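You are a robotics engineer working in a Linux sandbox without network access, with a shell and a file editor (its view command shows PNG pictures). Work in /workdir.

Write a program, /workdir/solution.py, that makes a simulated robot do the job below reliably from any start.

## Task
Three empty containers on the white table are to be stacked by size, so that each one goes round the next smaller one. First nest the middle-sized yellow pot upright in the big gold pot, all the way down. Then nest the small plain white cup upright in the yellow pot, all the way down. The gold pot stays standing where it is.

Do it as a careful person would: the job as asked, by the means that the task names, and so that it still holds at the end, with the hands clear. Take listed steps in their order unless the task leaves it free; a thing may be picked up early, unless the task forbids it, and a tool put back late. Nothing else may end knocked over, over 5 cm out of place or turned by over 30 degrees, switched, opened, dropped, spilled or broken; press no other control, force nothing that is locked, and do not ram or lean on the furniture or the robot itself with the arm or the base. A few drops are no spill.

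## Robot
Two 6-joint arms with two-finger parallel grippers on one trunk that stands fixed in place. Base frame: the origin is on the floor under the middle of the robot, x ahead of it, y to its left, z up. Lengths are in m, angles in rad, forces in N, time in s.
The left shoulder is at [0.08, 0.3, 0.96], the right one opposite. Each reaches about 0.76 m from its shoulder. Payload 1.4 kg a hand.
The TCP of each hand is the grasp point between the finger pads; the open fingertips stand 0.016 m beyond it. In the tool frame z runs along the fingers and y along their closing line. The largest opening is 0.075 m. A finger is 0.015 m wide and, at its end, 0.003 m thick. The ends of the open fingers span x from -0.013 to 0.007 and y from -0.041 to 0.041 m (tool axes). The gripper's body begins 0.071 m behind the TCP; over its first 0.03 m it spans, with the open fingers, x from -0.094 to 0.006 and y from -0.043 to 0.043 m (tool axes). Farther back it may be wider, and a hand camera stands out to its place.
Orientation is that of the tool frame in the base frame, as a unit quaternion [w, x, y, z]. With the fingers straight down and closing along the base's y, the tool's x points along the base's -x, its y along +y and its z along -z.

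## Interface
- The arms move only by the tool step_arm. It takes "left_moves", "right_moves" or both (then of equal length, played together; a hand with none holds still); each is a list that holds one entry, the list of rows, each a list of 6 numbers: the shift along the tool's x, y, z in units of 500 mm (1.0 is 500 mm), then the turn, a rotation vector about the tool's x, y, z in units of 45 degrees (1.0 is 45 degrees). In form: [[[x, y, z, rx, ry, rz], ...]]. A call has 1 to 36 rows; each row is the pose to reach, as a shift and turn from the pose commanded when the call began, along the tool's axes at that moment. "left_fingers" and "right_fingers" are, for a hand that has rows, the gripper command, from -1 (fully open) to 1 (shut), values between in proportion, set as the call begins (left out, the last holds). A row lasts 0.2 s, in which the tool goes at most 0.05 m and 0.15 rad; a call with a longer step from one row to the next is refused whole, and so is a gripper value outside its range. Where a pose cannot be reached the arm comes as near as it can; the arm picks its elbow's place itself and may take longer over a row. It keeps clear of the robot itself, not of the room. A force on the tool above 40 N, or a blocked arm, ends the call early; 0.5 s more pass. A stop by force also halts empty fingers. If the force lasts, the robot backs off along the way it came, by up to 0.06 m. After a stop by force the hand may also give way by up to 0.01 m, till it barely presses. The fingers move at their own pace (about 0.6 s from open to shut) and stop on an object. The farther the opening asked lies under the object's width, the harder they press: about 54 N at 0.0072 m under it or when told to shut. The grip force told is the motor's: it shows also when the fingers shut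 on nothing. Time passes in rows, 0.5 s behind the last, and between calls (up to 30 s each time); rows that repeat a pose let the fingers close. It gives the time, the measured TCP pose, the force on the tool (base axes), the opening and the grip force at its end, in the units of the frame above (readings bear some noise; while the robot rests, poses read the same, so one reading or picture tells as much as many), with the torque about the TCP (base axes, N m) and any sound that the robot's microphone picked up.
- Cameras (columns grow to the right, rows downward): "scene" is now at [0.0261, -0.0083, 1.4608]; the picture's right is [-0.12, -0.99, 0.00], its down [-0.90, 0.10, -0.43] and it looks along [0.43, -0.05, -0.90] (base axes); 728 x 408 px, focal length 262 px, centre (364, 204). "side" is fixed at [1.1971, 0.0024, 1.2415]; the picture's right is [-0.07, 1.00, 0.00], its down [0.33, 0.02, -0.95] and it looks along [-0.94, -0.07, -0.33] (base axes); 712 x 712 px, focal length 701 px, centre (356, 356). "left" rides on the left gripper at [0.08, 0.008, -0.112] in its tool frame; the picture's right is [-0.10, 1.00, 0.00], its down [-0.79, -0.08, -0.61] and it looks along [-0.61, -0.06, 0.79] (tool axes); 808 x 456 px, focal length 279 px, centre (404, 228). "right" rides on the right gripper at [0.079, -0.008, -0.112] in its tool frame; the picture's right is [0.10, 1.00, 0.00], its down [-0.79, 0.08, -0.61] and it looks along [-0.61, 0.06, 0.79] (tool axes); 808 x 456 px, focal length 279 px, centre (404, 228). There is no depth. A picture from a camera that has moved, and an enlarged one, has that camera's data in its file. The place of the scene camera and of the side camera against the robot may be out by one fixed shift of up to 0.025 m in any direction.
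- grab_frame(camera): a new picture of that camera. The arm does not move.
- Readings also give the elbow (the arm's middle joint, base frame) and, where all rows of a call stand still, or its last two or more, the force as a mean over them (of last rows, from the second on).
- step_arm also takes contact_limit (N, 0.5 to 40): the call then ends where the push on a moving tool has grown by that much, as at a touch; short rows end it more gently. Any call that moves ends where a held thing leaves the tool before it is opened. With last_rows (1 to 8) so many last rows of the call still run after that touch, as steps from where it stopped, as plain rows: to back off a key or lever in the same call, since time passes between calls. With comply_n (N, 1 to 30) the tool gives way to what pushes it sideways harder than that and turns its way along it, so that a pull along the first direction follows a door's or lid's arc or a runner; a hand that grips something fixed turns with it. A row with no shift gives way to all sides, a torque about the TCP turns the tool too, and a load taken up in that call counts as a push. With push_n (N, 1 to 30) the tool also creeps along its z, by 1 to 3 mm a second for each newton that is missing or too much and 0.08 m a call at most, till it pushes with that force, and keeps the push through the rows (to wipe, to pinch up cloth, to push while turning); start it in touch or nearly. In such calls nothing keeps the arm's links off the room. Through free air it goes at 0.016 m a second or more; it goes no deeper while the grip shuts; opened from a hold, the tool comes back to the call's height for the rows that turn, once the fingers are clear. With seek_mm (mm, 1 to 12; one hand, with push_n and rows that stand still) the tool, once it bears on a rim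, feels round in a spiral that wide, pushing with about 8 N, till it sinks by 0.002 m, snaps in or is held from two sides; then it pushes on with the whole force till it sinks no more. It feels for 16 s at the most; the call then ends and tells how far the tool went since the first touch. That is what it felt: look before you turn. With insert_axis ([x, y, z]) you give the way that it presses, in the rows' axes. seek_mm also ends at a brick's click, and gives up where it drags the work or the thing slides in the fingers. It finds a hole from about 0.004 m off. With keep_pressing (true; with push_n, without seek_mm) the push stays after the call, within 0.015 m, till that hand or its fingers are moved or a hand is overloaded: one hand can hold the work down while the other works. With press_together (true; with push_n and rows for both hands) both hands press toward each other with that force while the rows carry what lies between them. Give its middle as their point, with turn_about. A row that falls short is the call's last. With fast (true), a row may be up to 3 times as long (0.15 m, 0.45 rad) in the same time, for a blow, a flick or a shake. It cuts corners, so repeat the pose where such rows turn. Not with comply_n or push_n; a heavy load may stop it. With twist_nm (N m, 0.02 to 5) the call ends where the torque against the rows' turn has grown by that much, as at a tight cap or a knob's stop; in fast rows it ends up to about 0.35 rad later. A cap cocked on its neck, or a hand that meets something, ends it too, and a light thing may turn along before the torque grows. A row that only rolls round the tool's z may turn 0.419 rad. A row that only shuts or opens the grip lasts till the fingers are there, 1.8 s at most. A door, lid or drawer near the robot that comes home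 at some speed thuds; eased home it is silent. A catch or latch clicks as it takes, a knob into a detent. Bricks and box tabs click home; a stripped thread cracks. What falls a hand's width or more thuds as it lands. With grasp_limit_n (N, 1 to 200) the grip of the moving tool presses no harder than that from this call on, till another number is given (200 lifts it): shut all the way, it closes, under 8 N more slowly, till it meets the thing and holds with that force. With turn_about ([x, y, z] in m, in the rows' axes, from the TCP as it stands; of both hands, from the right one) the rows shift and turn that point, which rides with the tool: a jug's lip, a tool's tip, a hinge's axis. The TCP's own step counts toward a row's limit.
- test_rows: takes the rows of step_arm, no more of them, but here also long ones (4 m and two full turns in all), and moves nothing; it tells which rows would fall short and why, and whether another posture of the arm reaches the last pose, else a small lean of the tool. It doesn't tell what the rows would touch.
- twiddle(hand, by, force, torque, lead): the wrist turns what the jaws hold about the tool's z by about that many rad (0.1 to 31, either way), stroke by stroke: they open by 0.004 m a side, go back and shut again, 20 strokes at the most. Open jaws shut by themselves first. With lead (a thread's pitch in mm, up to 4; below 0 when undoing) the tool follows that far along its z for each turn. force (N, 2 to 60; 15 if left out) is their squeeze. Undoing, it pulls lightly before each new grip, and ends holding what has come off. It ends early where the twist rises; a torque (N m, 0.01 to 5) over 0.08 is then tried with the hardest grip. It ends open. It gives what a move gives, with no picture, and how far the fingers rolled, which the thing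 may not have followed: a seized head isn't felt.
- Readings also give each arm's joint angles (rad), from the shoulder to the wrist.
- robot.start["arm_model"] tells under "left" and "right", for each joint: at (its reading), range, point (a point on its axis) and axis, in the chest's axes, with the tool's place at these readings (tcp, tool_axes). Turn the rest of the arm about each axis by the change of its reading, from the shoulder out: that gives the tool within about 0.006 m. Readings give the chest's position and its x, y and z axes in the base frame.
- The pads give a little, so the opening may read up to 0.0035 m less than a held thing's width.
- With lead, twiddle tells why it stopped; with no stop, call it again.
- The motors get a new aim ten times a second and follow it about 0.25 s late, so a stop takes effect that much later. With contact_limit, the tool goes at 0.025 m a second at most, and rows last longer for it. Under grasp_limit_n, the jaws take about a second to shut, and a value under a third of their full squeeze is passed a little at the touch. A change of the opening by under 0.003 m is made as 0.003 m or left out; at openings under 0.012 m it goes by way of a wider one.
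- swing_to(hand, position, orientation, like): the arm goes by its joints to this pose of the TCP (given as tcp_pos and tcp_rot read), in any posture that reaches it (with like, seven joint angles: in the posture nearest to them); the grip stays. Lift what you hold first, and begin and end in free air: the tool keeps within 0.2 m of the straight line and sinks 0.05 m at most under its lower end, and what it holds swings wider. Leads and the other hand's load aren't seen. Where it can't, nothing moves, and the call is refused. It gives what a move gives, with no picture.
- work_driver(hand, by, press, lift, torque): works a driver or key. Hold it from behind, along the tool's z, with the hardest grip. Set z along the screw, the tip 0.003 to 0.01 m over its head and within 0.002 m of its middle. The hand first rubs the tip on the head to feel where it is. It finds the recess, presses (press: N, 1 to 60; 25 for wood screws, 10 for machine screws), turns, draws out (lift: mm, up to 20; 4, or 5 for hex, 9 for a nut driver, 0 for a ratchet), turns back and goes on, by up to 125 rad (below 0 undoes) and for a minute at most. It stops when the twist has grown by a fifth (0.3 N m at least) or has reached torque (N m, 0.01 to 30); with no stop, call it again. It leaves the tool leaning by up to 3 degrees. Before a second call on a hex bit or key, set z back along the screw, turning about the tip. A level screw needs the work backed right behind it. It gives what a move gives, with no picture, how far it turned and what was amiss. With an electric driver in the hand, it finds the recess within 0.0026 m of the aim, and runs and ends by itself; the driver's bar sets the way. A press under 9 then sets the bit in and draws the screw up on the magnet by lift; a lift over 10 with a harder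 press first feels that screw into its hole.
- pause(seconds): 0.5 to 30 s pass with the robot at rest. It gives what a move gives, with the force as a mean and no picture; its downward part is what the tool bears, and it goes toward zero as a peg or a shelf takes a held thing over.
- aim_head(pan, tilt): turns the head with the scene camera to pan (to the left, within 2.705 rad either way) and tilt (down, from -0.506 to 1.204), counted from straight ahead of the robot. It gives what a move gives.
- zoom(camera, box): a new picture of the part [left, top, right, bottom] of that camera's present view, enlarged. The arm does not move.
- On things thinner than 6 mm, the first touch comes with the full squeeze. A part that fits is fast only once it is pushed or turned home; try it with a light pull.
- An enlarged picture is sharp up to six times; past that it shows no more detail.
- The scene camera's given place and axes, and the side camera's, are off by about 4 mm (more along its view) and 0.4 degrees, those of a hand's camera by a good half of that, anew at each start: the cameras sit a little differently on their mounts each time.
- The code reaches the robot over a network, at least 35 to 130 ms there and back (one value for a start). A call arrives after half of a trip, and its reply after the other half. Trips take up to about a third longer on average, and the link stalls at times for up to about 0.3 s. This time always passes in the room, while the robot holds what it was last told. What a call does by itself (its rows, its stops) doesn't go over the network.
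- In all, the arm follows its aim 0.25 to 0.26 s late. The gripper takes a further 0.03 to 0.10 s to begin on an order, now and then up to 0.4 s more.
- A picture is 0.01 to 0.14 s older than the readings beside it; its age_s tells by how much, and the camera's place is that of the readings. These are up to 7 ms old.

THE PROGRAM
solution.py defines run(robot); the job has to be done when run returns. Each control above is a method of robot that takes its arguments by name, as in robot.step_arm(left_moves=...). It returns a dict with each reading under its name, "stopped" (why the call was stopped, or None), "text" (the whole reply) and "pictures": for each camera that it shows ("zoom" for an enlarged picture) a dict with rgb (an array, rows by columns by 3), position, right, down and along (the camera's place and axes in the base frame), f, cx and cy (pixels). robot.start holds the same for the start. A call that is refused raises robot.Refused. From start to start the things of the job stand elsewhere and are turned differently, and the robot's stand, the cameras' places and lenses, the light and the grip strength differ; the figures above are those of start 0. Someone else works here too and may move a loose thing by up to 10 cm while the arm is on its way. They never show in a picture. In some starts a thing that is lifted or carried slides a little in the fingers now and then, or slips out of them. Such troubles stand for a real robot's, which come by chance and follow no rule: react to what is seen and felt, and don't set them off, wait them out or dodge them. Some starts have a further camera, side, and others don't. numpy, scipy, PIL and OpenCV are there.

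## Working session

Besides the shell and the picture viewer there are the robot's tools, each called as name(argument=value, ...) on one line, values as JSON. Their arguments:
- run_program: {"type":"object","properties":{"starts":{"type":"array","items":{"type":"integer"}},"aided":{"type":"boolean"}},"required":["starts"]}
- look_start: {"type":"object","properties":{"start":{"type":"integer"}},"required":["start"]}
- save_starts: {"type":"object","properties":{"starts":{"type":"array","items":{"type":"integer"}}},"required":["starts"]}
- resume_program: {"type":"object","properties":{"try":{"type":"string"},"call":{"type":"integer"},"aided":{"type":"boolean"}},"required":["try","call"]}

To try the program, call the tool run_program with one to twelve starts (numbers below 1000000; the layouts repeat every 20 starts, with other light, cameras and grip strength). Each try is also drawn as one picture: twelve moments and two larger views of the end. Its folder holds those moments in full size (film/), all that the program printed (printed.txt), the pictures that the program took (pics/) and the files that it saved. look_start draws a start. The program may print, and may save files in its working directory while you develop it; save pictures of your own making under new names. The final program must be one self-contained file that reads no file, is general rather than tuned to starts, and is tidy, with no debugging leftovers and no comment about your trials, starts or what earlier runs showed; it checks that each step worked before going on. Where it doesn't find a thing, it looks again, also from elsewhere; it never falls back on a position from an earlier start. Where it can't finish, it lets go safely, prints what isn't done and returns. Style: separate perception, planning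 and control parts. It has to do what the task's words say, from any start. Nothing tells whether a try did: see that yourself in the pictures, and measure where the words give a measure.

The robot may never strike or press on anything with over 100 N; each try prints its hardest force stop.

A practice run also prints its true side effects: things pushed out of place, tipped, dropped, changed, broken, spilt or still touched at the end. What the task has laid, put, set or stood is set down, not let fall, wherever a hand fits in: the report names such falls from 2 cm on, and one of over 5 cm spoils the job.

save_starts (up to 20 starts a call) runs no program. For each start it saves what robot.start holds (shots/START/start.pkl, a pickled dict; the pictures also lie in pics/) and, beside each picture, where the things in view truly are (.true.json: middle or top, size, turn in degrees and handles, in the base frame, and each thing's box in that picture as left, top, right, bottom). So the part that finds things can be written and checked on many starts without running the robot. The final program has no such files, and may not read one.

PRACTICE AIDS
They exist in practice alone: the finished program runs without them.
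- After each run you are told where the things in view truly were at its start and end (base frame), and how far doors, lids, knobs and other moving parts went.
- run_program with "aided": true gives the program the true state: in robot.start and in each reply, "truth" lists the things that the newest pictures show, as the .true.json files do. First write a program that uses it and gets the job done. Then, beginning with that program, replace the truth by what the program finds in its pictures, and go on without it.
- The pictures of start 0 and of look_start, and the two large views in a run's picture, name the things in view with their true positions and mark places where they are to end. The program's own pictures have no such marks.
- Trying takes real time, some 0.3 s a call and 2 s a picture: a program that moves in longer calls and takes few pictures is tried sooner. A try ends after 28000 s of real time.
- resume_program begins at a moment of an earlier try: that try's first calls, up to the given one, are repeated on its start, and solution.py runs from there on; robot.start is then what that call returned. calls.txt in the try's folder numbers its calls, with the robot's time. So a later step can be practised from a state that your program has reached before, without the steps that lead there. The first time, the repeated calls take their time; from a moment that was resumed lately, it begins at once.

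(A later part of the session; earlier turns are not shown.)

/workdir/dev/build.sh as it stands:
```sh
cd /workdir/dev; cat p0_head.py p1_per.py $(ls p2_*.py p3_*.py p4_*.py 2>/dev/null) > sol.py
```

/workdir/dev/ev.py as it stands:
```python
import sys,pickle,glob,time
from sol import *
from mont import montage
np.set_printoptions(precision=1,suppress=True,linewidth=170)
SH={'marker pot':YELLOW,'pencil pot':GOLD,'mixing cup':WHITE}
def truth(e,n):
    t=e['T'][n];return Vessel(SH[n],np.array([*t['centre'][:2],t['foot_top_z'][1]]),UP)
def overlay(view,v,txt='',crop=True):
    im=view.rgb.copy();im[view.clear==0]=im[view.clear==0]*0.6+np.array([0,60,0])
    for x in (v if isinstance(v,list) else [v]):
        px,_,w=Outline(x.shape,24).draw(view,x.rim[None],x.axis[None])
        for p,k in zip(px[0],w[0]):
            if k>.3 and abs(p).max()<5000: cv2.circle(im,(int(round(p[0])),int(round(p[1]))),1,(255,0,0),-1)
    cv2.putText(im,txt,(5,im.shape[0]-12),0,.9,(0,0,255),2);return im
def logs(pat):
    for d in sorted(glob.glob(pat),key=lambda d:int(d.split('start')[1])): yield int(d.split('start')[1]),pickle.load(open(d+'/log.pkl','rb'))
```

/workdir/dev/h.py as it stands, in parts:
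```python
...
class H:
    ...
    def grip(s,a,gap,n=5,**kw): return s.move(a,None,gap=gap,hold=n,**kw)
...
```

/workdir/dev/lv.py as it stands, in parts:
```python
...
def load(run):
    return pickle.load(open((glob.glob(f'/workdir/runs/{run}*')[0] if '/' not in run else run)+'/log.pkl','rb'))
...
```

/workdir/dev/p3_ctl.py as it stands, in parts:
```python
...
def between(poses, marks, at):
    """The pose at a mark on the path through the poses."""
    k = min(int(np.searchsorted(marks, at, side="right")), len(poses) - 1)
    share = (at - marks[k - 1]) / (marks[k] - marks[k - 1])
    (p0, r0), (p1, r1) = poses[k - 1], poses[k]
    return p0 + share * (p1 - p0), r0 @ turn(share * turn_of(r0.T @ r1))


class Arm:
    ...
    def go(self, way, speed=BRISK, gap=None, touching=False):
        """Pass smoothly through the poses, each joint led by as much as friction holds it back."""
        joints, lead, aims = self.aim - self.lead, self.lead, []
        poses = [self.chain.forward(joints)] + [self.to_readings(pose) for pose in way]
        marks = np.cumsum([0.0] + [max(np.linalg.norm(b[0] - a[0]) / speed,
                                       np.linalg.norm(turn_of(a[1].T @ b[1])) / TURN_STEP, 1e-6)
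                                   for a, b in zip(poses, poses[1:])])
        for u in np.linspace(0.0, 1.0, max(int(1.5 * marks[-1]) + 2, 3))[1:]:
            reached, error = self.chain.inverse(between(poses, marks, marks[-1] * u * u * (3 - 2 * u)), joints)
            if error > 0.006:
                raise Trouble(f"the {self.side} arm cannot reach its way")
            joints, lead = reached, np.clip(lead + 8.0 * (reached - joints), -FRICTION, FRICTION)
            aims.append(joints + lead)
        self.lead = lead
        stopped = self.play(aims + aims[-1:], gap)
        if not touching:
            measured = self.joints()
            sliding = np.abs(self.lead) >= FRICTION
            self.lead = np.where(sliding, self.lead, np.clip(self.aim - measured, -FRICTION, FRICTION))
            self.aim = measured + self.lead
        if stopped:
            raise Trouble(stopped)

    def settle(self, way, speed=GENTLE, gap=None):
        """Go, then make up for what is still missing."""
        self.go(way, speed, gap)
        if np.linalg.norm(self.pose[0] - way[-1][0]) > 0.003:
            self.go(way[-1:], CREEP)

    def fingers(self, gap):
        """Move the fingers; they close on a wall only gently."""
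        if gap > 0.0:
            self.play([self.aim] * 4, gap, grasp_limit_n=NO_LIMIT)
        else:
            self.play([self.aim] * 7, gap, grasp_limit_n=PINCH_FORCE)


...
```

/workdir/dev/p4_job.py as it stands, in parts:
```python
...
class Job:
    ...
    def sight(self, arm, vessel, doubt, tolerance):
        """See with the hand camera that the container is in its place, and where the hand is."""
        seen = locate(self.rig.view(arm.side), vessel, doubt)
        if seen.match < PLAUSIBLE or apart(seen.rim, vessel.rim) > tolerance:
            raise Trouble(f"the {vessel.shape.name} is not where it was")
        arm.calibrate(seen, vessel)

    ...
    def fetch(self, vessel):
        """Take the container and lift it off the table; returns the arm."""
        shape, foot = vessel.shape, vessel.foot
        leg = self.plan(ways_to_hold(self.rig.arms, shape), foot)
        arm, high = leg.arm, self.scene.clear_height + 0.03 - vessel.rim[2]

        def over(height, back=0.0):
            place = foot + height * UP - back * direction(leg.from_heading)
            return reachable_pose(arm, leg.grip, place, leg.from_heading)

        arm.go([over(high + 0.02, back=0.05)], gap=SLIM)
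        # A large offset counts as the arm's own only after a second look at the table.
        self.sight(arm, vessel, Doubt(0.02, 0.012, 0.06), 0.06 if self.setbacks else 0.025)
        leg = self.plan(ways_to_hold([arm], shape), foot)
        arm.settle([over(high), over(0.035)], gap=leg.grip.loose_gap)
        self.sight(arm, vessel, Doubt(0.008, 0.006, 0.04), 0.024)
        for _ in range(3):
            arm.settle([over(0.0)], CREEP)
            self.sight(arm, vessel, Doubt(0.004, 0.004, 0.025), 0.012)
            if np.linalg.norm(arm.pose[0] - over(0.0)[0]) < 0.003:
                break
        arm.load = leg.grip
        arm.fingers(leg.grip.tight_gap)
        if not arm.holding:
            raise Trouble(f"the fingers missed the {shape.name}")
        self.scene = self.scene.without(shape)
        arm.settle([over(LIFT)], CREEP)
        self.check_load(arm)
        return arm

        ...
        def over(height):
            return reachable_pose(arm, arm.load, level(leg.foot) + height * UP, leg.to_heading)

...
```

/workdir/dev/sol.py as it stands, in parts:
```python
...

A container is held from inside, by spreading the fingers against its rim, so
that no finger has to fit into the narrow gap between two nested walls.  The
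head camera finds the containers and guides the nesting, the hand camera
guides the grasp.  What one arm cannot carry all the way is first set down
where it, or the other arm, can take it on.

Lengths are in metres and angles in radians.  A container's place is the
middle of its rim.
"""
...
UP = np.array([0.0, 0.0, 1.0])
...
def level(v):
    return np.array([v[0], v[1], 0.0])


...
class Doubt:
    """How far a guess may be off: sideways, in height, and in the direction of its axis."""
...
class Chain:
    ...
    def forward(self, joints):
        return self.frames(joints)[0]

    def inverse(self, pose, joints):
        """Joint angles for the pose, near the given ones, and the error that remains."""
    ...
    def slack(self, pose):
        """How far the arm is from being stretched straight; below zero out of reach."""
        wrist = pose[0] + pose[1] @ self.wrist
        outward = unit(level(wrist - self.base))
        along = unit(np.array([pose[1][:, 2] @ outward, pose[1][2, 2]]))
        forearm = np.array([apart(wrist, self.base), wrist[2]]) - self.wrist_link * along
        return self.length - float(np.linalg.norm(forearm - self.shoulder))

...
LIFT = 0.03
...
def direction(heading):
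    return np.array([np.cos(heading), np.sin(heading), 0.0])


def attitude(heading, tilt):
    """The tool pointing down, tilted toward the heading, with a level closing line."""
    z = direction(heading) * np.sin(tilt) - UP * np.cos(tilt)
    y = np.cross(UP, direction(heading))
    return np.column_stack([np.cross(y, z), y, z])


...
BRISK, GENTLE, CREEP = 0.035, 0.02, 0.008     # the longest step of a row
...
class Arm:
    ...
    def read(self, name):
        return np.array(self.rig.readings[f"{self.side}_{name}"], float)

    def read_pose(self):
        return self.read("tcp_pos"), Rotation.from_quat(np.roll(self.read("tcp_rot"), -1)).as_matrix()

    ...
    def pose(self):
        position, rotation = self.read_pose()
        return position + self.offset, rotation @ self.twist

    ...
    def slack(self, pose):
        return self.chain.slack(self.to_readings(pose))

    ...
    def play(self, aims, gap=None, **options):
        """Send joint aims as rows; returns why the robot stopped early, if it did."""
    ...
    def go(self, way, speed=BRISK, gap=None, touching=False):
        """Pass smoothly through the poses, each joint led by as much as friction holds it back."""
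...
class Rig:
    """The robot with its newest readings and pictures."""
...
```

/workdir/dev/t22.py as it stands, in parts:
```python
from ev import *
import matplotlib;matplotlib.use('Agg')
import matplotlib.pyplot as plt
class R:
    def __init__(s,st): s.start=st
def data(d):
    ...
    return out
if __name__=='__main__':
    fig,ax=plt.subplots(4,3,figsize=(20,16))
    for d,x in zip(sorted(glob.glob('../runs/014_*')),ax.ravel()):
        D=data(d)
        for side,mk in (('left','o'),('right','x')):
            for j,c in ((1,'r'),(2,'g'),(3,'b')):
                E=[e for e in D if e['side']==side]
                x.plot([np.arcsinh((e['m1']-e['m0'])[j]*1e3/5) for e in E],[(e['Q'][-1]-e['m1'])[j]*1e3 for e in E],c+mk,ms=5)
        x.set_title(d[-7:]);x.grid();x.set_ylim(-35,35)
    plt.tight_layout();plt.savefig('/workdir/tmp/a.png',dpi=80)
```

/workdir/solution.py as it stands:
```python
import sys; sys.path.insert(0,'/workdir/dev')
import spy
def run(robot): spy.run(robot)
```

View /workdir/tmp/a.png

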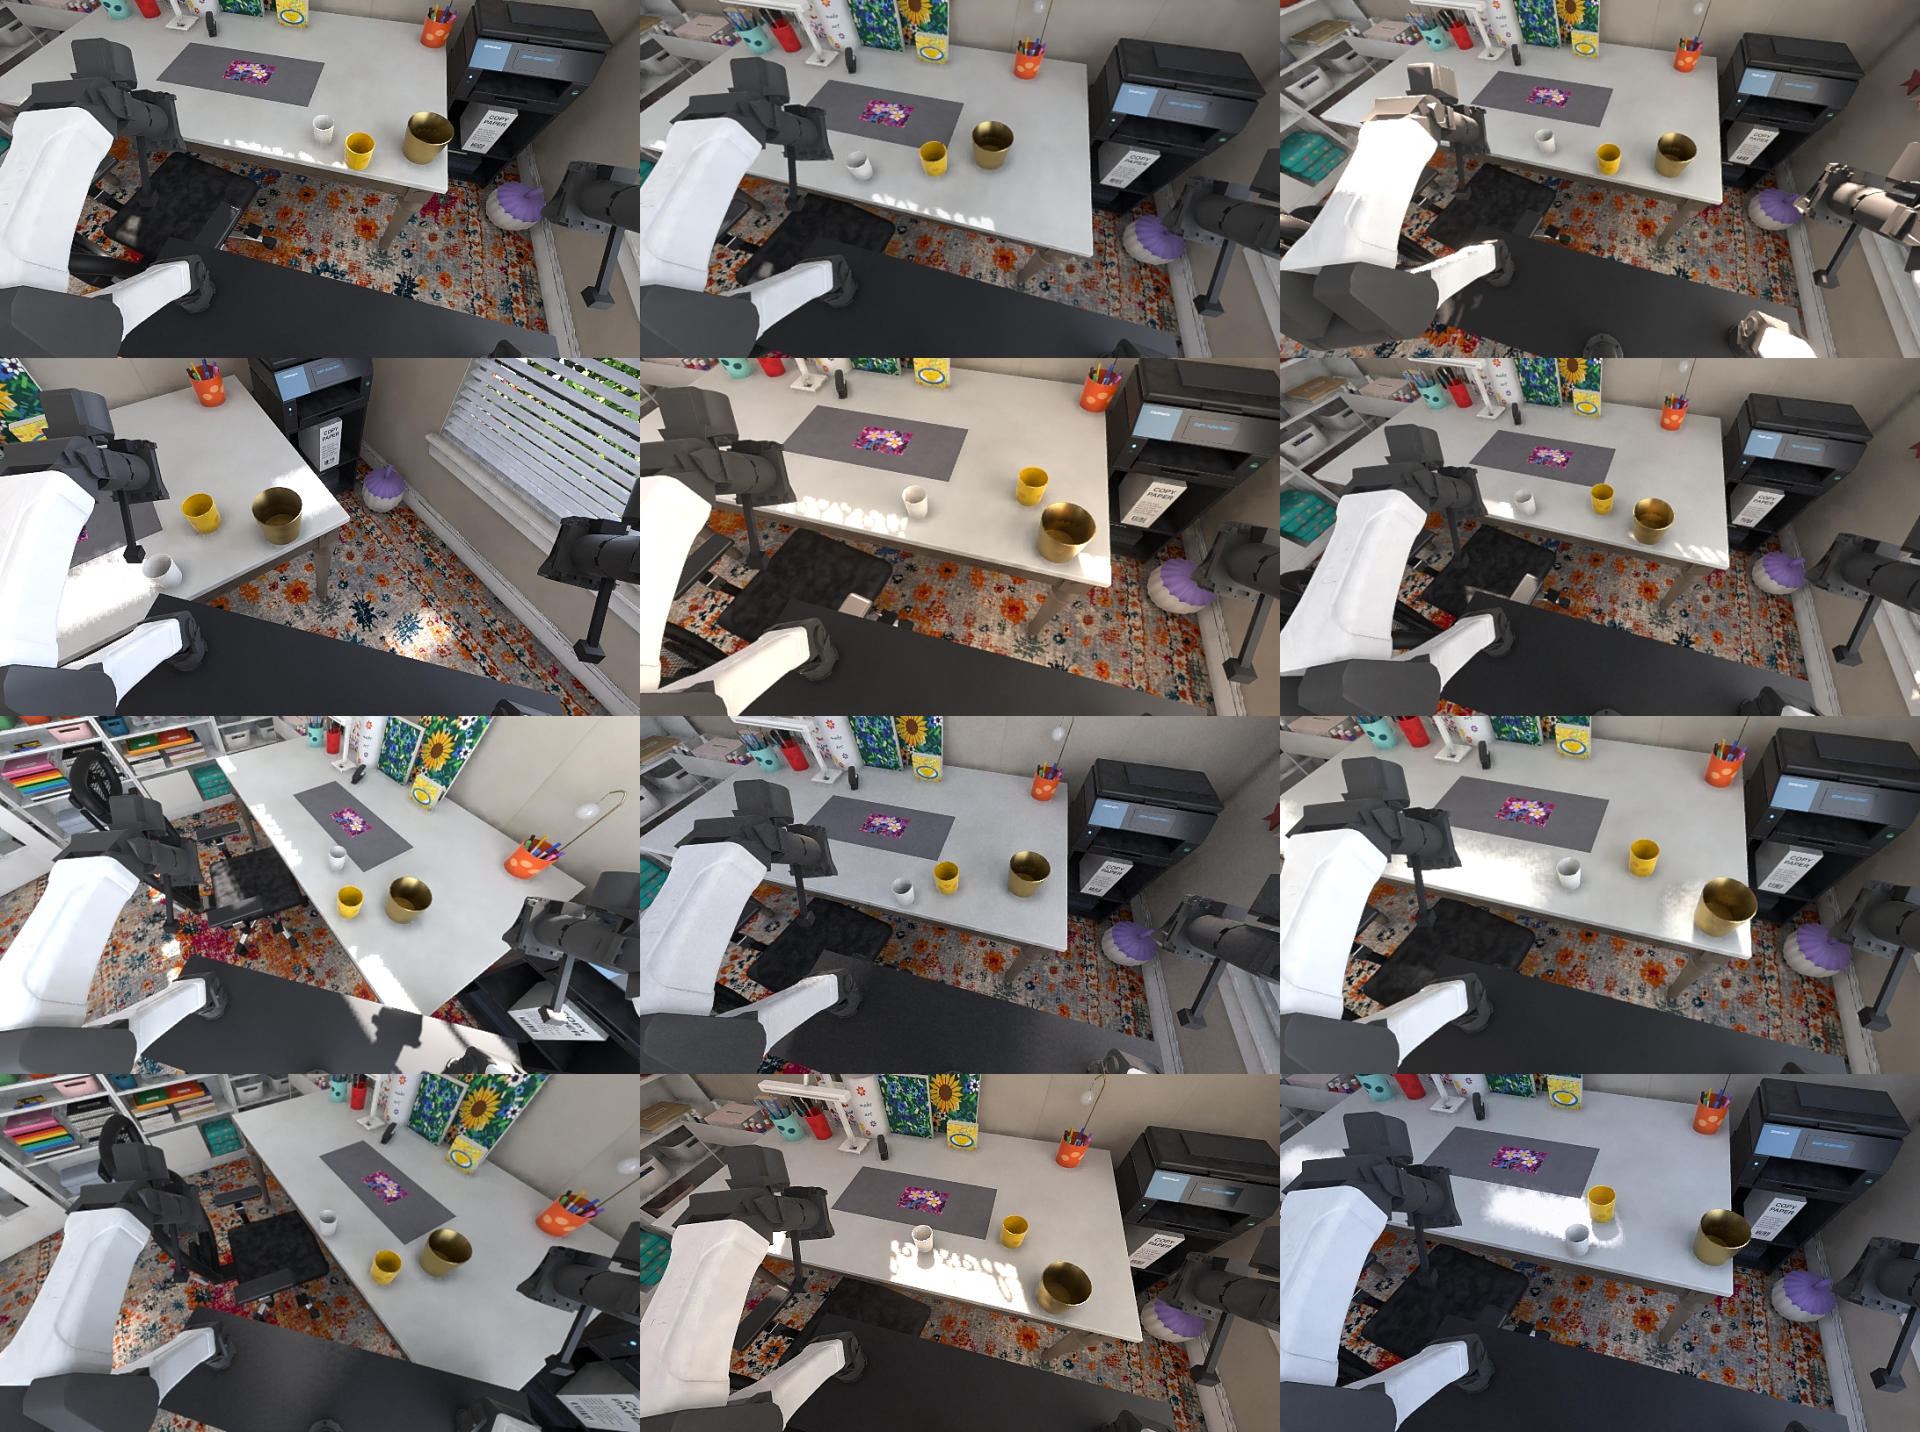

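```bash
cd /workdir/dev; python - <<'E'
p=open('t22.py').read()
p=p.replace("import matplotlib;matplotlib.use('Agg')\nimport matplotlib.pyplot as plt\n","")
p=p[:p.index("if __name__")]+'''if __name__=='__main__':
    for d in sorted(glob.glob('../runs/014_*')):
        D=data(d)
        for side in SIDES:
            E=[e for e in D if e['side']==side]
            if len(E)<8: continue
            o=''
            for j in range(4):
                for sg in (1,-1):
                    v=[(e['Q'][-1]-e['m1'])[j]*1e3 for e in E if sg*(e['m1']-e['m0'])[j]>.003 and sg*(e['Q'][-1]-e['Q'][max(-6,-len(e['Q']))])[j]>.001]
                    o+=f" {np.median(v):5.1f}±{np.std(v):3.1f}" if v else '         '
                o+=' |'
            print(d[-2:],side[0],len(E),o)
    D=data('../runs/014_start23')
    for e in D[4:]: print(e['t'],'cmd',(e['Q'][-1]-e['Q'][0])[:4]*1e3,'moved',(e['m1']-e['m0'])[:4]*1e3,'lag',(e['Q'][-1]-e['m1'])*1e3,len(e['Q']))
'''
open('t22.py','w').write(p)
E
python t22.py
```

```text
21 l 16    2.9±1.7  -4.7±4.5 |  10.6±5.1 -16.4±7.3 |   9.4±6.6  -8.7±2.8 |   7.3±5.9  -8.6±4.5 |
21 r 28    4.9±2.0  -0.7±3.6 |  12.1±8.1 -21.5±11.8 |   7.0±9.7  -0.1±16.8 |  -2.6±8.4  -8.9±7.4 |
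22 l 32    4.0±1.9  -1.5±3.8 |   9.7±7.7  -8.9±7.6 |  -1.1±8.8  -9.6±9.7 |   6.5±5.8  -7.6±7.1 |
23 r 21    1.9±0.6  -2.8±1.1 |  14.9±14.9  -4.7±7.6 | -25.7±19.2 -11.8±9.9 |  10.4±9.9  -1.2±15.3 |
24 l 32    1.8±2.9  -4.1±2.6 |   7.5±3.6 -10.3±6.4 |   5.9±4.6  -7.4±3.8 |   1.6±5.8  -9.2±6.5 |
26 l 15    2.9±2.2  -4.4±3.1 |  15.4±4.9  -8.6±6.8 |   1.9±3.4 -12.4±5.2 |   6.0±3.6  -8.6±2.0 |
26 r 41    3.6±1.8  -3.3±2.4 |  13.6±3.7 -15.7±9.5 |   2.2±6.9 -13.9±8.1 |  10.3±11.1 -12.9±12.0 |
27 l 30    4.0±1.5  -3.3±0.9 |  10.7±8.7 -19.3±8.8 |   8.6±10.5  -7.4±11.3 |  -0.6±10.0 -12.9±8.6 |
28 l 15    3.8±0.6  -3.8±1.8 |  15.4±1.2 -15.6±6.1 |   5.9±3.0 -13.5±4.4 |   5.8±4.7 -12.2±2.9 |
28 r 33    3.1±1.9  -2.0±2.4 |  11.1±4.8 -16.1±6.3 |   6.8±7.3  -3.5±6.1 |  -0.7±4.4 -11.9±10.5 |
29 l 26    2.9±2.1  -2.5±2.4 |  13.1±4.4 -11.8±5.9 |   3.9±2.9 -12.8±6.5 |   5.7±7.1  -7.9±9.9 |
29 r 32    3.2±1.5  -2.6±1.8 |  12.6±5.4 -12.5±8.6 |   5.1±7.7 -11.0±11.0 |   6.0±4.9  -7.7±12.4 |
32 l 25    3.2±1.4  -1.7±2.4 |   9.9±2.0 -14.4±8.2 |  10.6±4.7  -2.2±10.3 |  -2.0±7.6 -12.2±4.4 |
32 r 40    0.8±2.3  -5.2±3.8 |   8.4±5.8 -18.7±8.1 |   7.9±5.5   1.0±16.1 |  -4.5±9.7 -13.8±8.0 |
36 l 13    2.3±0.6  -6.9±3.9 |   9.3±8.7  -8.3±11.3 |   1.6±6.2  -4.3±17.3 |  -0.0±10.8  -8.8±2.1 |
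36 r 29    0.3±3.6  -3.3±4.2 |   9.0±3.7 -18.7±8.7 |   5.8±8.1  -5.9±6.3 |  -1.0±7.4  -9.3±6.8 |
37 l 17    3.7±1.4  -0.4±1.8 |  12.1±3.8 -12.6±7.1 |   8.0±4.1 -10.3±2.4 |   4.9±2.9  -8.3±3.4 |
37 r 28    3.4±1.6  -3.1±1.2 |  12.6±4.5 -13.5±6.4 |   4.1±7.9  -6.4±4.7 |   2.1±9.2  -9.6±8.8 |
39 l 23    4.1±1.8  -2.1±3.5 |   9.5±4.5 -17.4±10.7 |  10.1±4.8  -3.1±12.9 |   1.3±7.6  -9.3±6.6 |
39 r 29    4.9±1.7  -3.9±2.5 |  11.0±4.0 -16.2±8.4 |   4.3±9.1  -6.6±7.2 |   3.1±9.5  -8.5±7.3 |
19.9 cmd [  818.2  1319.1 -1067.4  -257.3] moved [  815.3  1303.7 -1057.6  -266.4] lag [ 1.3 10.7 -4.9  2.6 -9.8 -9.7] 22
24.0 cmd [   6.1  331.2 -321.2   -7.7] moved [   7.2  327.  -329.9   -1.4] lag [ 0.3 14.9  3.8 -3.7  1.5 -2.1] 10
25.2 cmd [-3.4  3.5 26.1 21.2] moved [-2.1 -3.8 43.3  2.4] lag [ -1.   22.2 -13.3  15.1   3.    0.2] 4
27.8 cmd [ -7.8  62.  -29.4 -78.2] moved [ -6.1  68.9 -33.7 -57.3] lag [-2.6 15.4 -9.  -5.8 -4.3 -2.1] 8
29.0 cmd [  9.4 -34.   38.8  -8.2] moved [  4.2 -25.5  76.8 -36.8] lag [  2.5   6.9 -47.   22.7   3.9   1.9] 4
30.7 cmd [  0.5  57.2 -94.5  50.6] moved [   1.5   44.5 -126.9   58.7] lag [  1.5  19.6 -14.6  14.6  -2.4  -3.6] 4
31.9 cmd [ -8.  -45.8  77.7 -42.9] moved [ -4.3 -34.3  95.3 -38.4] lag [ -2.2   8.1 -32.2  10.    3.3   2.5] 4
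33.7 cmd [ -0.6  38.1 -43.9   1.4] moved [ -0.   33.9 -79.8  21.7] lag [ -2.8  12.2   3.8 -10.3  -8.9  -5.9] 4
34.9 cmd [ -0.6 -48.5  69.4 -20.8] moved [ -0.5 -39.6 117.8 -63.2] lag [ -2.9   3.3 -44.7  32.1  -7.7   2.7] 4
41.7 cmd [0. 0. 0. 0.] moved [ -0.6  -2.1 -29.1   1.4] lag [ -2.2   5.4 -15.5  30.7  -3.9  -1.8] 5
44.1 cmd [  -1.1   -4.8 -147.   136.4] moved [  -1.1   26.8 -142.3  172.6] lag [ -2.3 -26.2 -20.1  -5.4  -7.    3.4] 10
45.5 cmd [  6.5 -47.9  89.6 -81.5] moved [  2.7 -76.4 124.1 -88.7] lag [  1.6   2.3 -54.7   1.8  -0.2   4.8] 5
52.6 cmd [-389.6 -304.1   80.5  261.1] moved [-383.4 -287.9   51.5  270.3] lag [ -4.6 -13.9 -25.7  -7.4  -4.8  -0.8] 29
56.1 cmd [ -3.9 -29.7 118.7 -67. ] moved [ -5.5 -33.7 131.2 -73.1] lag [ -3.1  -9.8 -38.1  -1.2   8.2  -4.1] 6
59.0 cmd [  -0.6  -12.5  147.1 -133.2] moved [  -0.8  -15.7  120.8 -115.3] lag [ -2.9  -6.6 -11.8 -19.1   7.9  -3.8] 8
64.6 cmd [  -0.9  107.9  256.9 -329.1] moved [  -0.7   82.2  253.3 -338.9] lag [-3.1 19.2 -8.3 -9.3 -4.8  1. ] 22
66.4 cmd [0. 0. 0. 0.] moved [ 0.1  0.8 -0.7 -0.1] lag [-3.2 18.3 -7.6 -9.1 -4.9  0.9] 5
68.8 cmd [   0.3  -88.4 -302.9  351.1] moved [  -1.2  -58.5 -287.2  327.1] lag [ -1.7 -11.6 -23.3  14.8   3.9  -1.9] 10
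73.0 cmd [ -421.9 -1211.7  1036.5   304.3] moved [ -419.3 -1228.8  1013.4   308.5] lag [-4.2  5.5 -0.3 10.6 -5.9 -5.9] 19
```

```bash
cd /workdir/dev; python - <<'E'
from t22 import *
st,moves=pickle.load(open('../runs/014_start23/moves.pkl','rb'));rig=Rig(R(st));a=rig.arms[1]
D=data('../runs/014_start23')
np.set_printoptions(precision=1,suppress=True,linewidth=200)
for (k,r),e in zip(moves,D):
    if e['side']!='right':continue
    rig.readings=r;q=a.read('joint angles')[a.chain.live]
    print(r['time'],'read',q*1e3,'ik-read',(e['m1']-q)*1e3,'fk err',(a.chain.forward(q)[0]-a.read_pose()[0])*1e3,'cmd-read',(e['pose'][0]-a.read_pose()[0])*1e3,'slack',round(a.chain.slack(e['pose'])*1e3))
E
```

```text
6.7 read [  -5.  426. 1407. 1306. 1562.   -7.] ik-read [ 0.6 -0.3  0.8 -1.8  0.7  0.5] fk err [-0.2 -0.1  0.2] cmd-read [ 2.2 -1.1  6.7] slack 83
9.5 read [-101. -494. 2023.  902. 1573.   -2.] ik-read [-0.3  2.3  0.2  0.6  0.2 -0. ] fk err [-0.   0.1  0.7] cmd-read [0.3 0.6 0.2] slack 193
19.9 read [ 714.  812.  963.  637. 1569.    9.] ik-read [ 0.1 -0.   2.6 -0.8  1.4 -0.7] fk err [0.1 0.4 0.8] cmd-read [-1.1  1.6 -4.6] slack 33
24.0 read [ 721. 1138.  635.  635. 1600.  -21.] ik-read [ 0.3  1.   0.6 -0.2 -0.2 -0.6] fk err [ 0.2 -0.   0.8] cmd-read [ -0.9  -1.  -10.2] slack 10
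25.2 read [ 719. 1138.  672.  642. 1604.  -17.] ik-read [ 0.2 -2.8  6.9 -4.8 -0.4  0.7] fk err [ 0.3 -0.   0.3] cmd-read [ -1.3  -2.7 -10.4] slack 12
27.8 read [ 714. 1201.  649.  576. 1600.  -26.] ik-read [-1.   3.  -3.8  3.9 -0.9 -0.1] fk err [-0.   0.6  0.9] cmd-read [ 1.6  0.  -5.5] slack 10
29.0 read [ 717. 1180.  716.  548. 1602.  -16.] ik-read [ 0.2 -1.5  6.  -4.9 -0.2  1.5] fk err [ 0.3 -0.1  0.7] cmd-read [ 3.1  4.1 10.5] slack 12
30.7 read [ 719. 1223.  593.  604. 1599.  -19.] ik-read [-0.3 -0.   2.  -2.1 -1.1 -0.7] fk err [-0.  -0.   0.5] cmd-read [-2.6 -0.7 -8.6] slack 7
31.9 read [ 714. 1189.  691.  562. 1602.  -16.] ik-read [ 0.4 -0.3 -0.6  1.5  1.9  2.7] fk err [ 0.1  0.  -0.3] cmd-read [4.3 1.3 5.8] slack 11
33.7 read [ 714. 1222.  611.  586. 1602.  -23.] ik-read [ 0.4  0.6 -0.5 -0.8  1.1  1.8] fk err [-0.  -0.2  0.1] cmd-read [ 0.2 -0.6 -7.8] slack 9
34.9 read [ 714. 1183.  726.  525. 1600.  -23.] ik-read [-0.1 -0.   2.4 -3.  -1.4 -1.3] fk err [ 0.  -0.1  0.5] cmd-read [ 2.7  1.7 10.7] slack 13
41.7 read [ 714. 1180.  700.  524. 1595.  -19.] ik-read [-0.8  0.9 -0.8 -0.6 -0.1 -0.8] fk err [-0.5  0.3  0.2] cmd-read [-2.1 -3.  -1.4] slack 13
44.1 read [ 712. 1206.  560.  693. 1593.  -19.] ik-read [ 0.2  1.7 -3.1  3.   1.6  0.6] fk err [0.1 0.2 0.2] cmd-read [ 5.8  4.9 24.4] slack 6
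45.5 read [ 716. 1133.  677.  611. 1595.  -17.] ik-read [-1.1 -1.7  4.  -3.7 -0.6 -2.5] fk err [-0.6  0.5  0. ] cmd-read [ 7.   7.7 19.3] slack 10
52.6 read [ 330.  843.  733.  878. 1581.  -14.] ik-read [ 1.4  0.4 -0.4 -0.4  1.8  1.6] fk err [ 0.  -0.6  0. ] cmd-read [ 5.3 -0.2 18.2] slack 14
56.1 read [ 326.  810.  862.  805. 1588.  -14.] ik-read [-0.  -0.4  1.7 -0.5 -0.8  0.4] fk err [ 0.2 -0.1  0.4] cmd-read [ 7.4 -1.  19.7] slack 22
59.0 read [ 325.  792.  988.  688. 1590.  -17.] ik-read [ 0.2  1.9 -3.5  1.2 -0.8 -0.9] fk err [-0.3 -0.3 -0.1] cmd-read [ 7.2 -0.9 10.4] slack 34
64.6 read [ 325.  876. 1237.  351. 1592.  -19.] ik-read [-0.5  0.1  0.8 -0.8 -0.8 -0.4] fk err [0.  0.2 0.3] cmd-read [ 2.2 -0.3 -6.7] slack 62
66.4 read [ 325.  878. 1234.  351. 1592.  -19.] ik-read [-0.4 -1.1  3.1 -0.9 -0.7 -0.3] fk err [0.5 0.3 0.4] cmd-read [ 2.1 -0.4 -6.5] slack 62
68.8 read [ 323.  819.  949.  677. 1593.  -23.] ik-read [ 0.4 -0.6  0.9  0.2  2.2  1.8] fk err [0.2 0.1 0. ] cmd-read [ 2.1 -1.1 13.5] slack 30
73.0 read [ -98. -408. 1960.  988. 1593.  -10.] ik-read [ 2.1 -2.3  3.3 -2.3  1.7  0.8] fk err [ 0.2 -0.3  0.4] cmd-read [-1.9 -0.2 -2.3] slack 180
```

```bash
cd /workdir/dev; python - <<'E'
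p=open('p0_head.py').read()
old=p[p.index('A container is held from inside'):p.index('Lengths are in')]
new='''A container is held from inside, by spreading the fingers against its rim, so
that no finger has to fit into the narrow gap between two nested walls.  What
one arm cannot carry all the way is first set down where it, or the other arm,
can take it on; a container too far off for spread fingers is fetched there by
its wall.  The head camera finds the containers and guides the nesting, the
hand camera guides the grasp.

'''
open('p0_head.py','w').write(p.replace(old,new))
E
bash build.sh; cp /workdir/solution.py /workdir/dev/stub.py; cp sol.py /workdir/solution.py; python -c "import ast;ast.parse(open('/workdir/solution.py').read())"
```

```text
(no output)
```

run_program(starts=[13,18,43,41])

```text
start 13: the simulator could not run this start; take another

start 18: the simulator could not run this start; take another

start 43: the program ran to its end; ended at 168 s after 87 calls; force stops 0; side effects: none; picture: runs/015_start43/film.png
truly, at the start (base frame, m): marker pot middle [0.532, 0.122, 0.805], turned -113.0 degrees; pencil pot middle [0.596, -0.112, 0.818], turned -101.0 degrees; mixing cup middle [0.562, 0.39, 0.8], turned 36.0 degrees
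truly, at the end (base frame, m): marker pot middle [0.599, -0.112, 0.81], turned -132.0 degrees; pencil pot middle [0.596, -0.112, 0.818], turned -101.0 degrees; mixing cup middle [0.598, -0.112, 0.81], turned -15.0 degrees
Done: the white cup stands in the yellow pot, and that in the gold pot.

start 41: the program ran to its end; ended at 164 s after 87 calls; force stops 0; side effects: none; picture: runs/015_start41/film.png
truly, at the start (base frame, m): marker pot middle [0.577, 0.032, 0.805], turned 89.0 degrees; pencil pot middle [0.669, -0.169, 0.818], turned -37.0 degrees; mixing cup middle [0.644, 0.164, 0.8], turned 76.0 degrees
truly, at the end (base frame, m): marker pot middle [0.668, -0.171, 0.81], turned 70.0 degrees; pencil pot middle [0.669, -0.169, 0.818], turned -37.0 degrees; mixing cup middle [0.668, -0.17, 0.81], turned 44.0 degrees
Done: the white cup stands in the yellow pot, and that in the gold pot.
```

View /workdir/runs/015_start41/film.png

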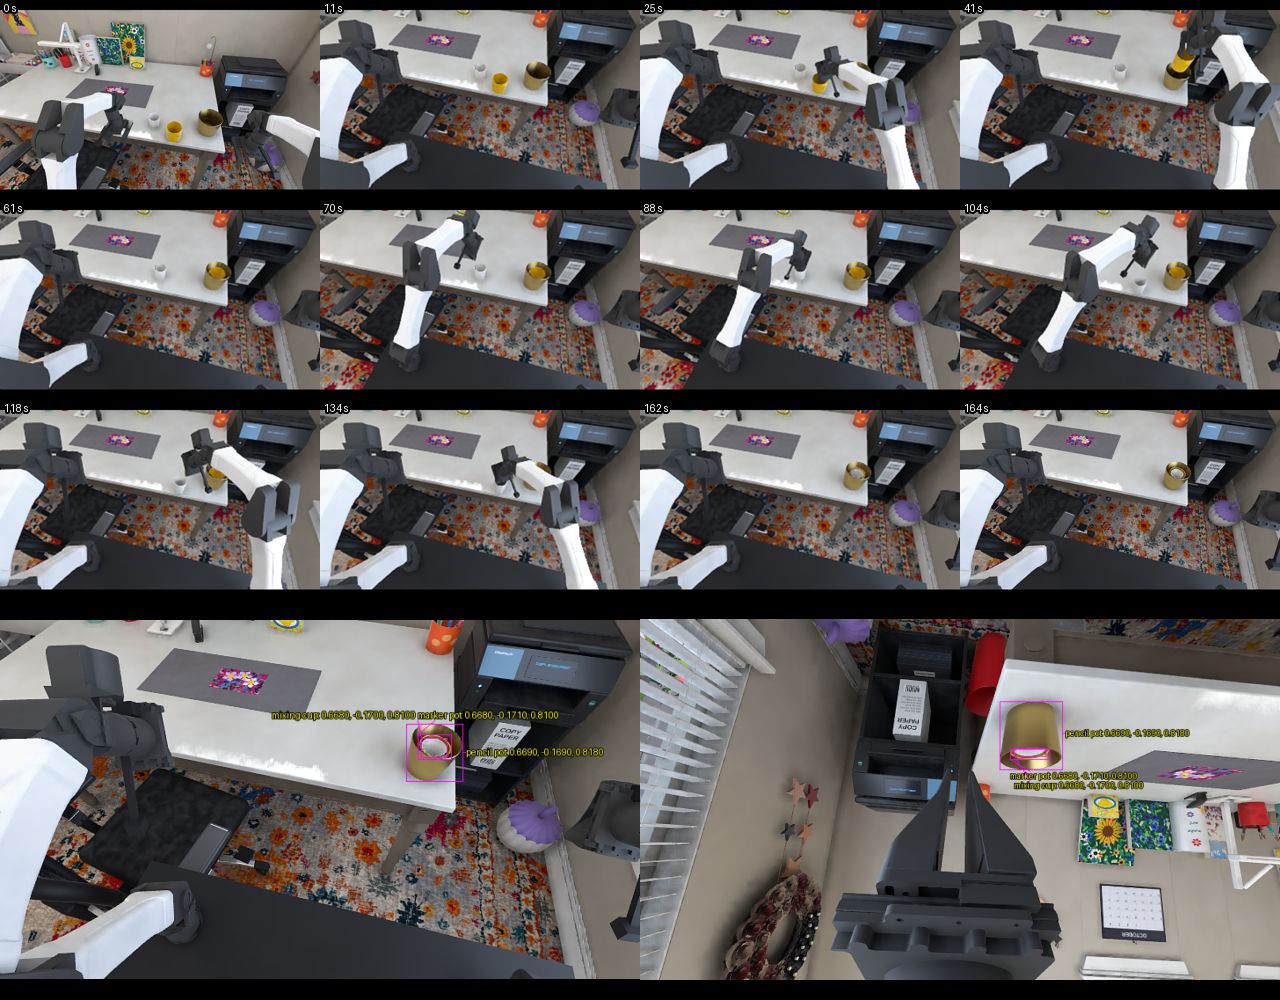

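```bash
cd /workdir/dev; cat > x3.py <<'E'
from spy import *
def run(robot):
    rig=Rig(robot);rnd=np.random.default_rng(1)
    for arm in rig.arms:
        for trial in range(4):
            tilt=np.radians([35,42,33,45][trial]);hd=(-.3 if arm.side=='left' else .4)+.1*trial;want=[.009,.015,.025,.011][trial]
            R=attitude(hd,tilt);r=.7
            while arm.slack((level(arm.chain.base)+r*direction(hd)+.93*UP,R))<want: r-=.001
            P=level(arm.chain.base)+r*direction(hd)+.93*UP
            def E(T): return (arm.pose[0]-T)*1e3
            def fmt(e): return f"({e@direction(hd):5.1f} {e@direction(hd+np.pi/2):5.1f} {e[2]:5.1f})"
            D=[np.array([.003,.001,-.002]),np.array([-.002,.002,.003]),np.array([.001,-.002,-.003])]
            for S in ('fast','slow','plain'):
                arm.go([(P+.035*UP-.01*direction(hd),R)],GENTLE);e0=E(P+.035*UP-.01*direction(hd));arm.go([(P,R)],CREEP);o=fmt(e0)+fmt(E(P))+' |'
                for d in [0*UP]+D:
                    T=P+d
                    if S=='fast': arm.go([(T,R)],CREEP)
                    elif S=='slow': arm.go([(T,R)],max(np.linalg.norm(E(T))*1e-3,1e-4)/5)
                    else:
                        for _ in range(2):
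                            p,Q=arm.chain.forward(arm.aim);q=arm.chain.inverse((p-E(T)*1e-3,Q),arm.aim)[0]
                            arm.play([arm.aim+(q-arm.aim)*u for u in (.33,.67,1,1)])
                    o+=fmt(E(T))
                print(arm.side,trial,S.ljust(5),o)
        arm.go([(level(arm.chain.base)+.26*direction(0)+1.05*UP,attitude(0,.7))])
E
cat > /workdir/solution.py <<'E'
import sys; sys.path.insert(0,'/workdir/dev'); import x3
def run(robot): x3.run(robot)
E
```

```text
(no output)
```

run_program(starts=[23,26], aided=true)

```text
start 23: the program crashed; ended at 42 s after 22 calls; force stops 0; side effects: none; picture: runs/016_start23/film.png
truly, at the start (base frame, m): marker pot middle [0.532, 0.122, 0.805], turned -113.0 degrees; pencil pot middle [0.596, -0.112, 0.818], turned -101.0 degrees; mixing cup middle [0.562, 0.39, 0.8], turned 36.0 degrees
truly, at the end (base frame, m): marker pot middle [0.532, 0.122, 0.805], turned -113.0 degrees; pencil pot middle [0.596, -0.112, 0.818], turned -101.0 degrees; mixing cup middle [0.562, 0.39, 0.8], turned 36.0 degrees
left 0 fast  ( -1.1   0.5  -0.8)(  1.2  -1.5  -5.7) |( -2.3   1.7  -0.3)(  5.2  -0.3   6.3)( -5.9  -2.1  -6.5)(  5.7   0.9   3.7)
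left 0 slow  ( -3.2   1.8  14.3)(  0.2  -0.8  -1.3) |(  0.6   1.5   3.4)( -1.4   0.1  -1.5)( -0.5  -1.0  -2.5)(  4.3   0.0   4.5)
left 0 plain ( -2.6   0.2   6.9)( -2.0  -1.5 -14.0) |(  2.5  -0.5   4.8)( -3.8  -0.1  -1.8)(  1.1   0.3   0.2)( -2.4   0.9   5.4)
Traceback (most recent call last):
  File "solution.py", line 2, in run
    def run(robot): x3.run(robot)
                    ~~~~~~^^^^^^^
  File "/workdir/dev/x3.py", line 14, in run
    arm.go([(P+.035*UP-.01*direction(hd),R)],GENTLE);e0=E(P+.035*UP-.01*direction(hd));arm.go([(P,R)],CREEP);o=fmt(e0)+fmt(E(P))+' |'
    ~~~~~~^^^^^^^^^^^^^^^^^^^^^^^^^^^^^^^^^^^^^^^^^^
  File "/workdir/dev/sol.py", line 910, in go
    raise Trouble(f"the {self.side} arm cannot reach its way")
sol.Trouble: the left arm cannot reach its way

start 26: the program ran to its end; ended at 307 s after 178 calls; force stops 0; side effects: none; picture: runs/016_start26/film.png
truly, at the start (base frame, m): marker pot middle [0.687, -0.059, 0.805], turned -166.0 degrees; pencil pot middle [0.518, -0.161, 0.818], turned -40.0 degrees; mixing cup middle [0.54, 0.271, 0.8], turned 3.0 degrees
truly, at the end (base frame, m): marker pot middle [0.687, -0.059, 0.805], turned -166.0 degrees; pencil pot middle [0.518, -0.161, 0.818], turned -40.0 degrees; mixing cup middle [0.54, 0.271, 0.8], turned 3.0 degrees
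 0.7  -1.2   4.2)
left 1 plain ( -1.6   0.7  -0.9)( -0.6  -2.6   2.6) |(  0.2  -0.3  -1.8)(  1.4   0.8   0.0)(  0.2   0.6  -0.5)( -0.5   0.5   7.4)
left 2 fast  ( -0.4   2.6  -5.2)(  0.7  -2.2   3.9) |(  1.1   0.6   0.4)( -1.6  -0.2   1.4)( -1.2   0.4  -5.0)(  4.6  -0.3   5.6)
left 2 slow  ( -2.3   1.2  -0.4)(  0.0  -1.3  -1.3) |( -0.0   1.6  -2.2)(  0.1  -0.6   1.6)(  0.5   0.2  -1.9)( -1.6  -1.9   1.9)
left 2 plain ( -0.3   1.0  -0.1)(  1.6  -0.6   0.2) |( -0.0   0.2  -4.3)( -0.3  -0.5   2.8)( -1.4  -0.1  -7.5)(  1.8   0.6   3.6)
left 3 fast  (  2.3   0.1  -0.8)( -1.8  -1.5   1.8) |(  1.7   2.7  -0.3)( -1.1  -2.1  -0.1)( -1.2   0.5  -8.8)( -0.3   0.5   5.4)
left 3 slow  (  0.2   2.2   1.2)( -1.9  -3.2  -0.3) |(  0.6   1.9   2.2)(  0.8  -0.5   0.1)(  0.1   0.7  -7.6)( -1.0  -1.0   2.5)
left 3 plain (  1.5  -0.5  -0.4)( -0.4  -1.6   0.6) |( -0.7   0.3  -0.8)(  0.4   0.1  -2.1)( -1.8  -0.7  -8.1)( -1.9   0.7  -3.4)
right 0 fast  ( -0.5  -0.2  -3.3)(  0.4  -0.8   0.4) |(  0.5   0.3   2.7)(  0.1  -1.1   2.1)( -0.0  -0.2  -4.3)( -1.2   2.4   1.0)
right 0 slow  (  3.0   1.4  -2.1)( -3.2  -2.6   2.3) |(  2.9   1.3   3.5)( -2.6  -1.9  -0.7)(  1.1   1.2  -5.0)( -1.0   0.7   1.2)
right 0 plain ( -0.0  -0.2  -2.4)( -1.3   0.8   2.3) |(  1.8   0.1  -0.4)(  0.6   0.5  -0.1)(  2.3  -1.4  14.1)(  1.5   1.2  12.6)
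right 1 fast  ( -0.1  -2.3   3.4)(  1.1   1.0  -2.2) |( -0.9  -1.2  -3.8)(  4.6   1.5   7.5)( -2.0  -0.9  -5.5)(  0.7   1.2   4.3)
right 1 slow  (  0.7   0.8  -3.0)( -0.4  -1.5   2.9) |( -1.0   0.1  -1.8)( -1.2  -1.3  -4.1)(  1.0  -0.8  -3.4)( -1.5   2.0   1.0)
right 1 plain (  0.4   1.1   1.6)( -1.3  -2.5   2.8) |(  2.2  -0.3   2.2)( -1.2   0.5  -2.7)( -0.3  -1.2  -7.7)( -0.2   1.8   5.3)
right 2 fast  ( -0.2   0.6  -3.3)(  1.3  -0.1   1.2) |( -0.0  -0.4  -1.6)(  0.8  -0.1   5.5)( -0.5   0.6  -5.4)( -0.7   1.8   0.5)
right 2 slow  (  0.3  -0.4  -0.9)( -0.6   0.8   2.0) |(  2.4  -1.0   0.8)( -2.3  -0.3   1.0)( -1.4  -1.0  -3.2)(  2.3   0.3   1.6)
right 2 plain ( -0.1   0.5  -0.8)( -0.2  -1.2   0.1) |( -0.3  -0.1  -0.4)(  1.3   0.0   0.5)( -0.9  -0.9  -5.0)( -1.6   1.4   0.6)
right 3 fast  (  2.6   0.1   2.5)( -3.4   2.2  -0.3) |(  0.6  -1.7  -0.2)( -1.4   0.7  -0.3)(  1.4  -2.1  -5.6)(  0.2   1.1   1.6)
right 3 slow  ( -0.4   1.3   1.4)( -0.7  -1.4   0.6) |(  0.8   2.3   1.9)( -1.1  -0.5  -1.2)( -2.9  -1.5  -6.3)(  3.5   1.2   6.7)
right 3 plain (  0.9   1.1   9.8)( -2.1  -1.8 -12.8) |(  0.7  -0.9  -0.3)(  0.8  -0.1  -0.5)(  0.8  -0.9  18.0)(  1.5   1.3  18.4)
```

```bash
cd /workdir/dev; python - <<'E'
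p=open('p3_ctl.py').read()
old=p[p.index('    def settle('):p.index('    def fingers(')]
new='''    def is_at(self, pose, tolerance):
        error = self.pose[0] - pose[0]
        return np.hypot(*error[:2]) < 1.5 * tolerance and abs(error[2]) < tolerance

    def settle(self, way, speed, tolerance, gap=None):
        """Go, then make up for what is still missing."""
        self.go(way, speed, gap)
        for _ in range(4):
            if self.is_at(way[-1], tolerance):
                break
            self.go(way[-1:], CREEP)

'''
p=p.replace(old,new)
p=p.replace('''        for u in np.linspace(0.0, 1.0, max(int(1.5 * marks[-1]) + 2, 3))[1:]:
            reached, error = self.chain.inverse(between(poses, marks, marks[-1] * u * u * (3 - 2 * u)), joints)
''','''        for u in np.linspace(0.0, 1.0, max(int(1.5 * marks[-1]) + 2, 6))[1:]:
            pose = between(poses, marks, marks[-1] * u * u * (3 - 2 * u))
            reached, error = self.chain.inverse(pose, joints)
''')
open('p3_ctl.py','w').write(p)
p=open('p4_job.py').read()
old=p[p.index('        arm.settle([over(high), over(0.035)]'):p.index('        arm.load = leg.grip')]
new='''        arm.settle([over(high), over(0.035)], GENTLE, 0.007, gap=leg.grip.loose_gap)
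        self.sight(arm, vessel, Doubt(0.008, 0.006, 0.04), 0.024)
        for _ in range(3):
            arm.settle([over(0.0)], CREEP, 0.003)
            self.sight(arm, vessel, Doubt(0.004, 0.004, 0.025), 0.012)
            if arm.is_at(over(0.0), 0.0035):
                break
'''
p=p.replace(old,new).replace("arm.settle([over(LIFT)], CREEP)","arm.settle([over(LIFT)], CREEP, 0.007)")
open('p4_job.py','w').write(p)
E
bash build.sh; cp stub.py /workdir/solution.py; cat /workdir/solution.py
```

```text
import sys; sys.path.insert(0,'/workdir/dev')
import spy
def run(robot): spy.run(robot)
```

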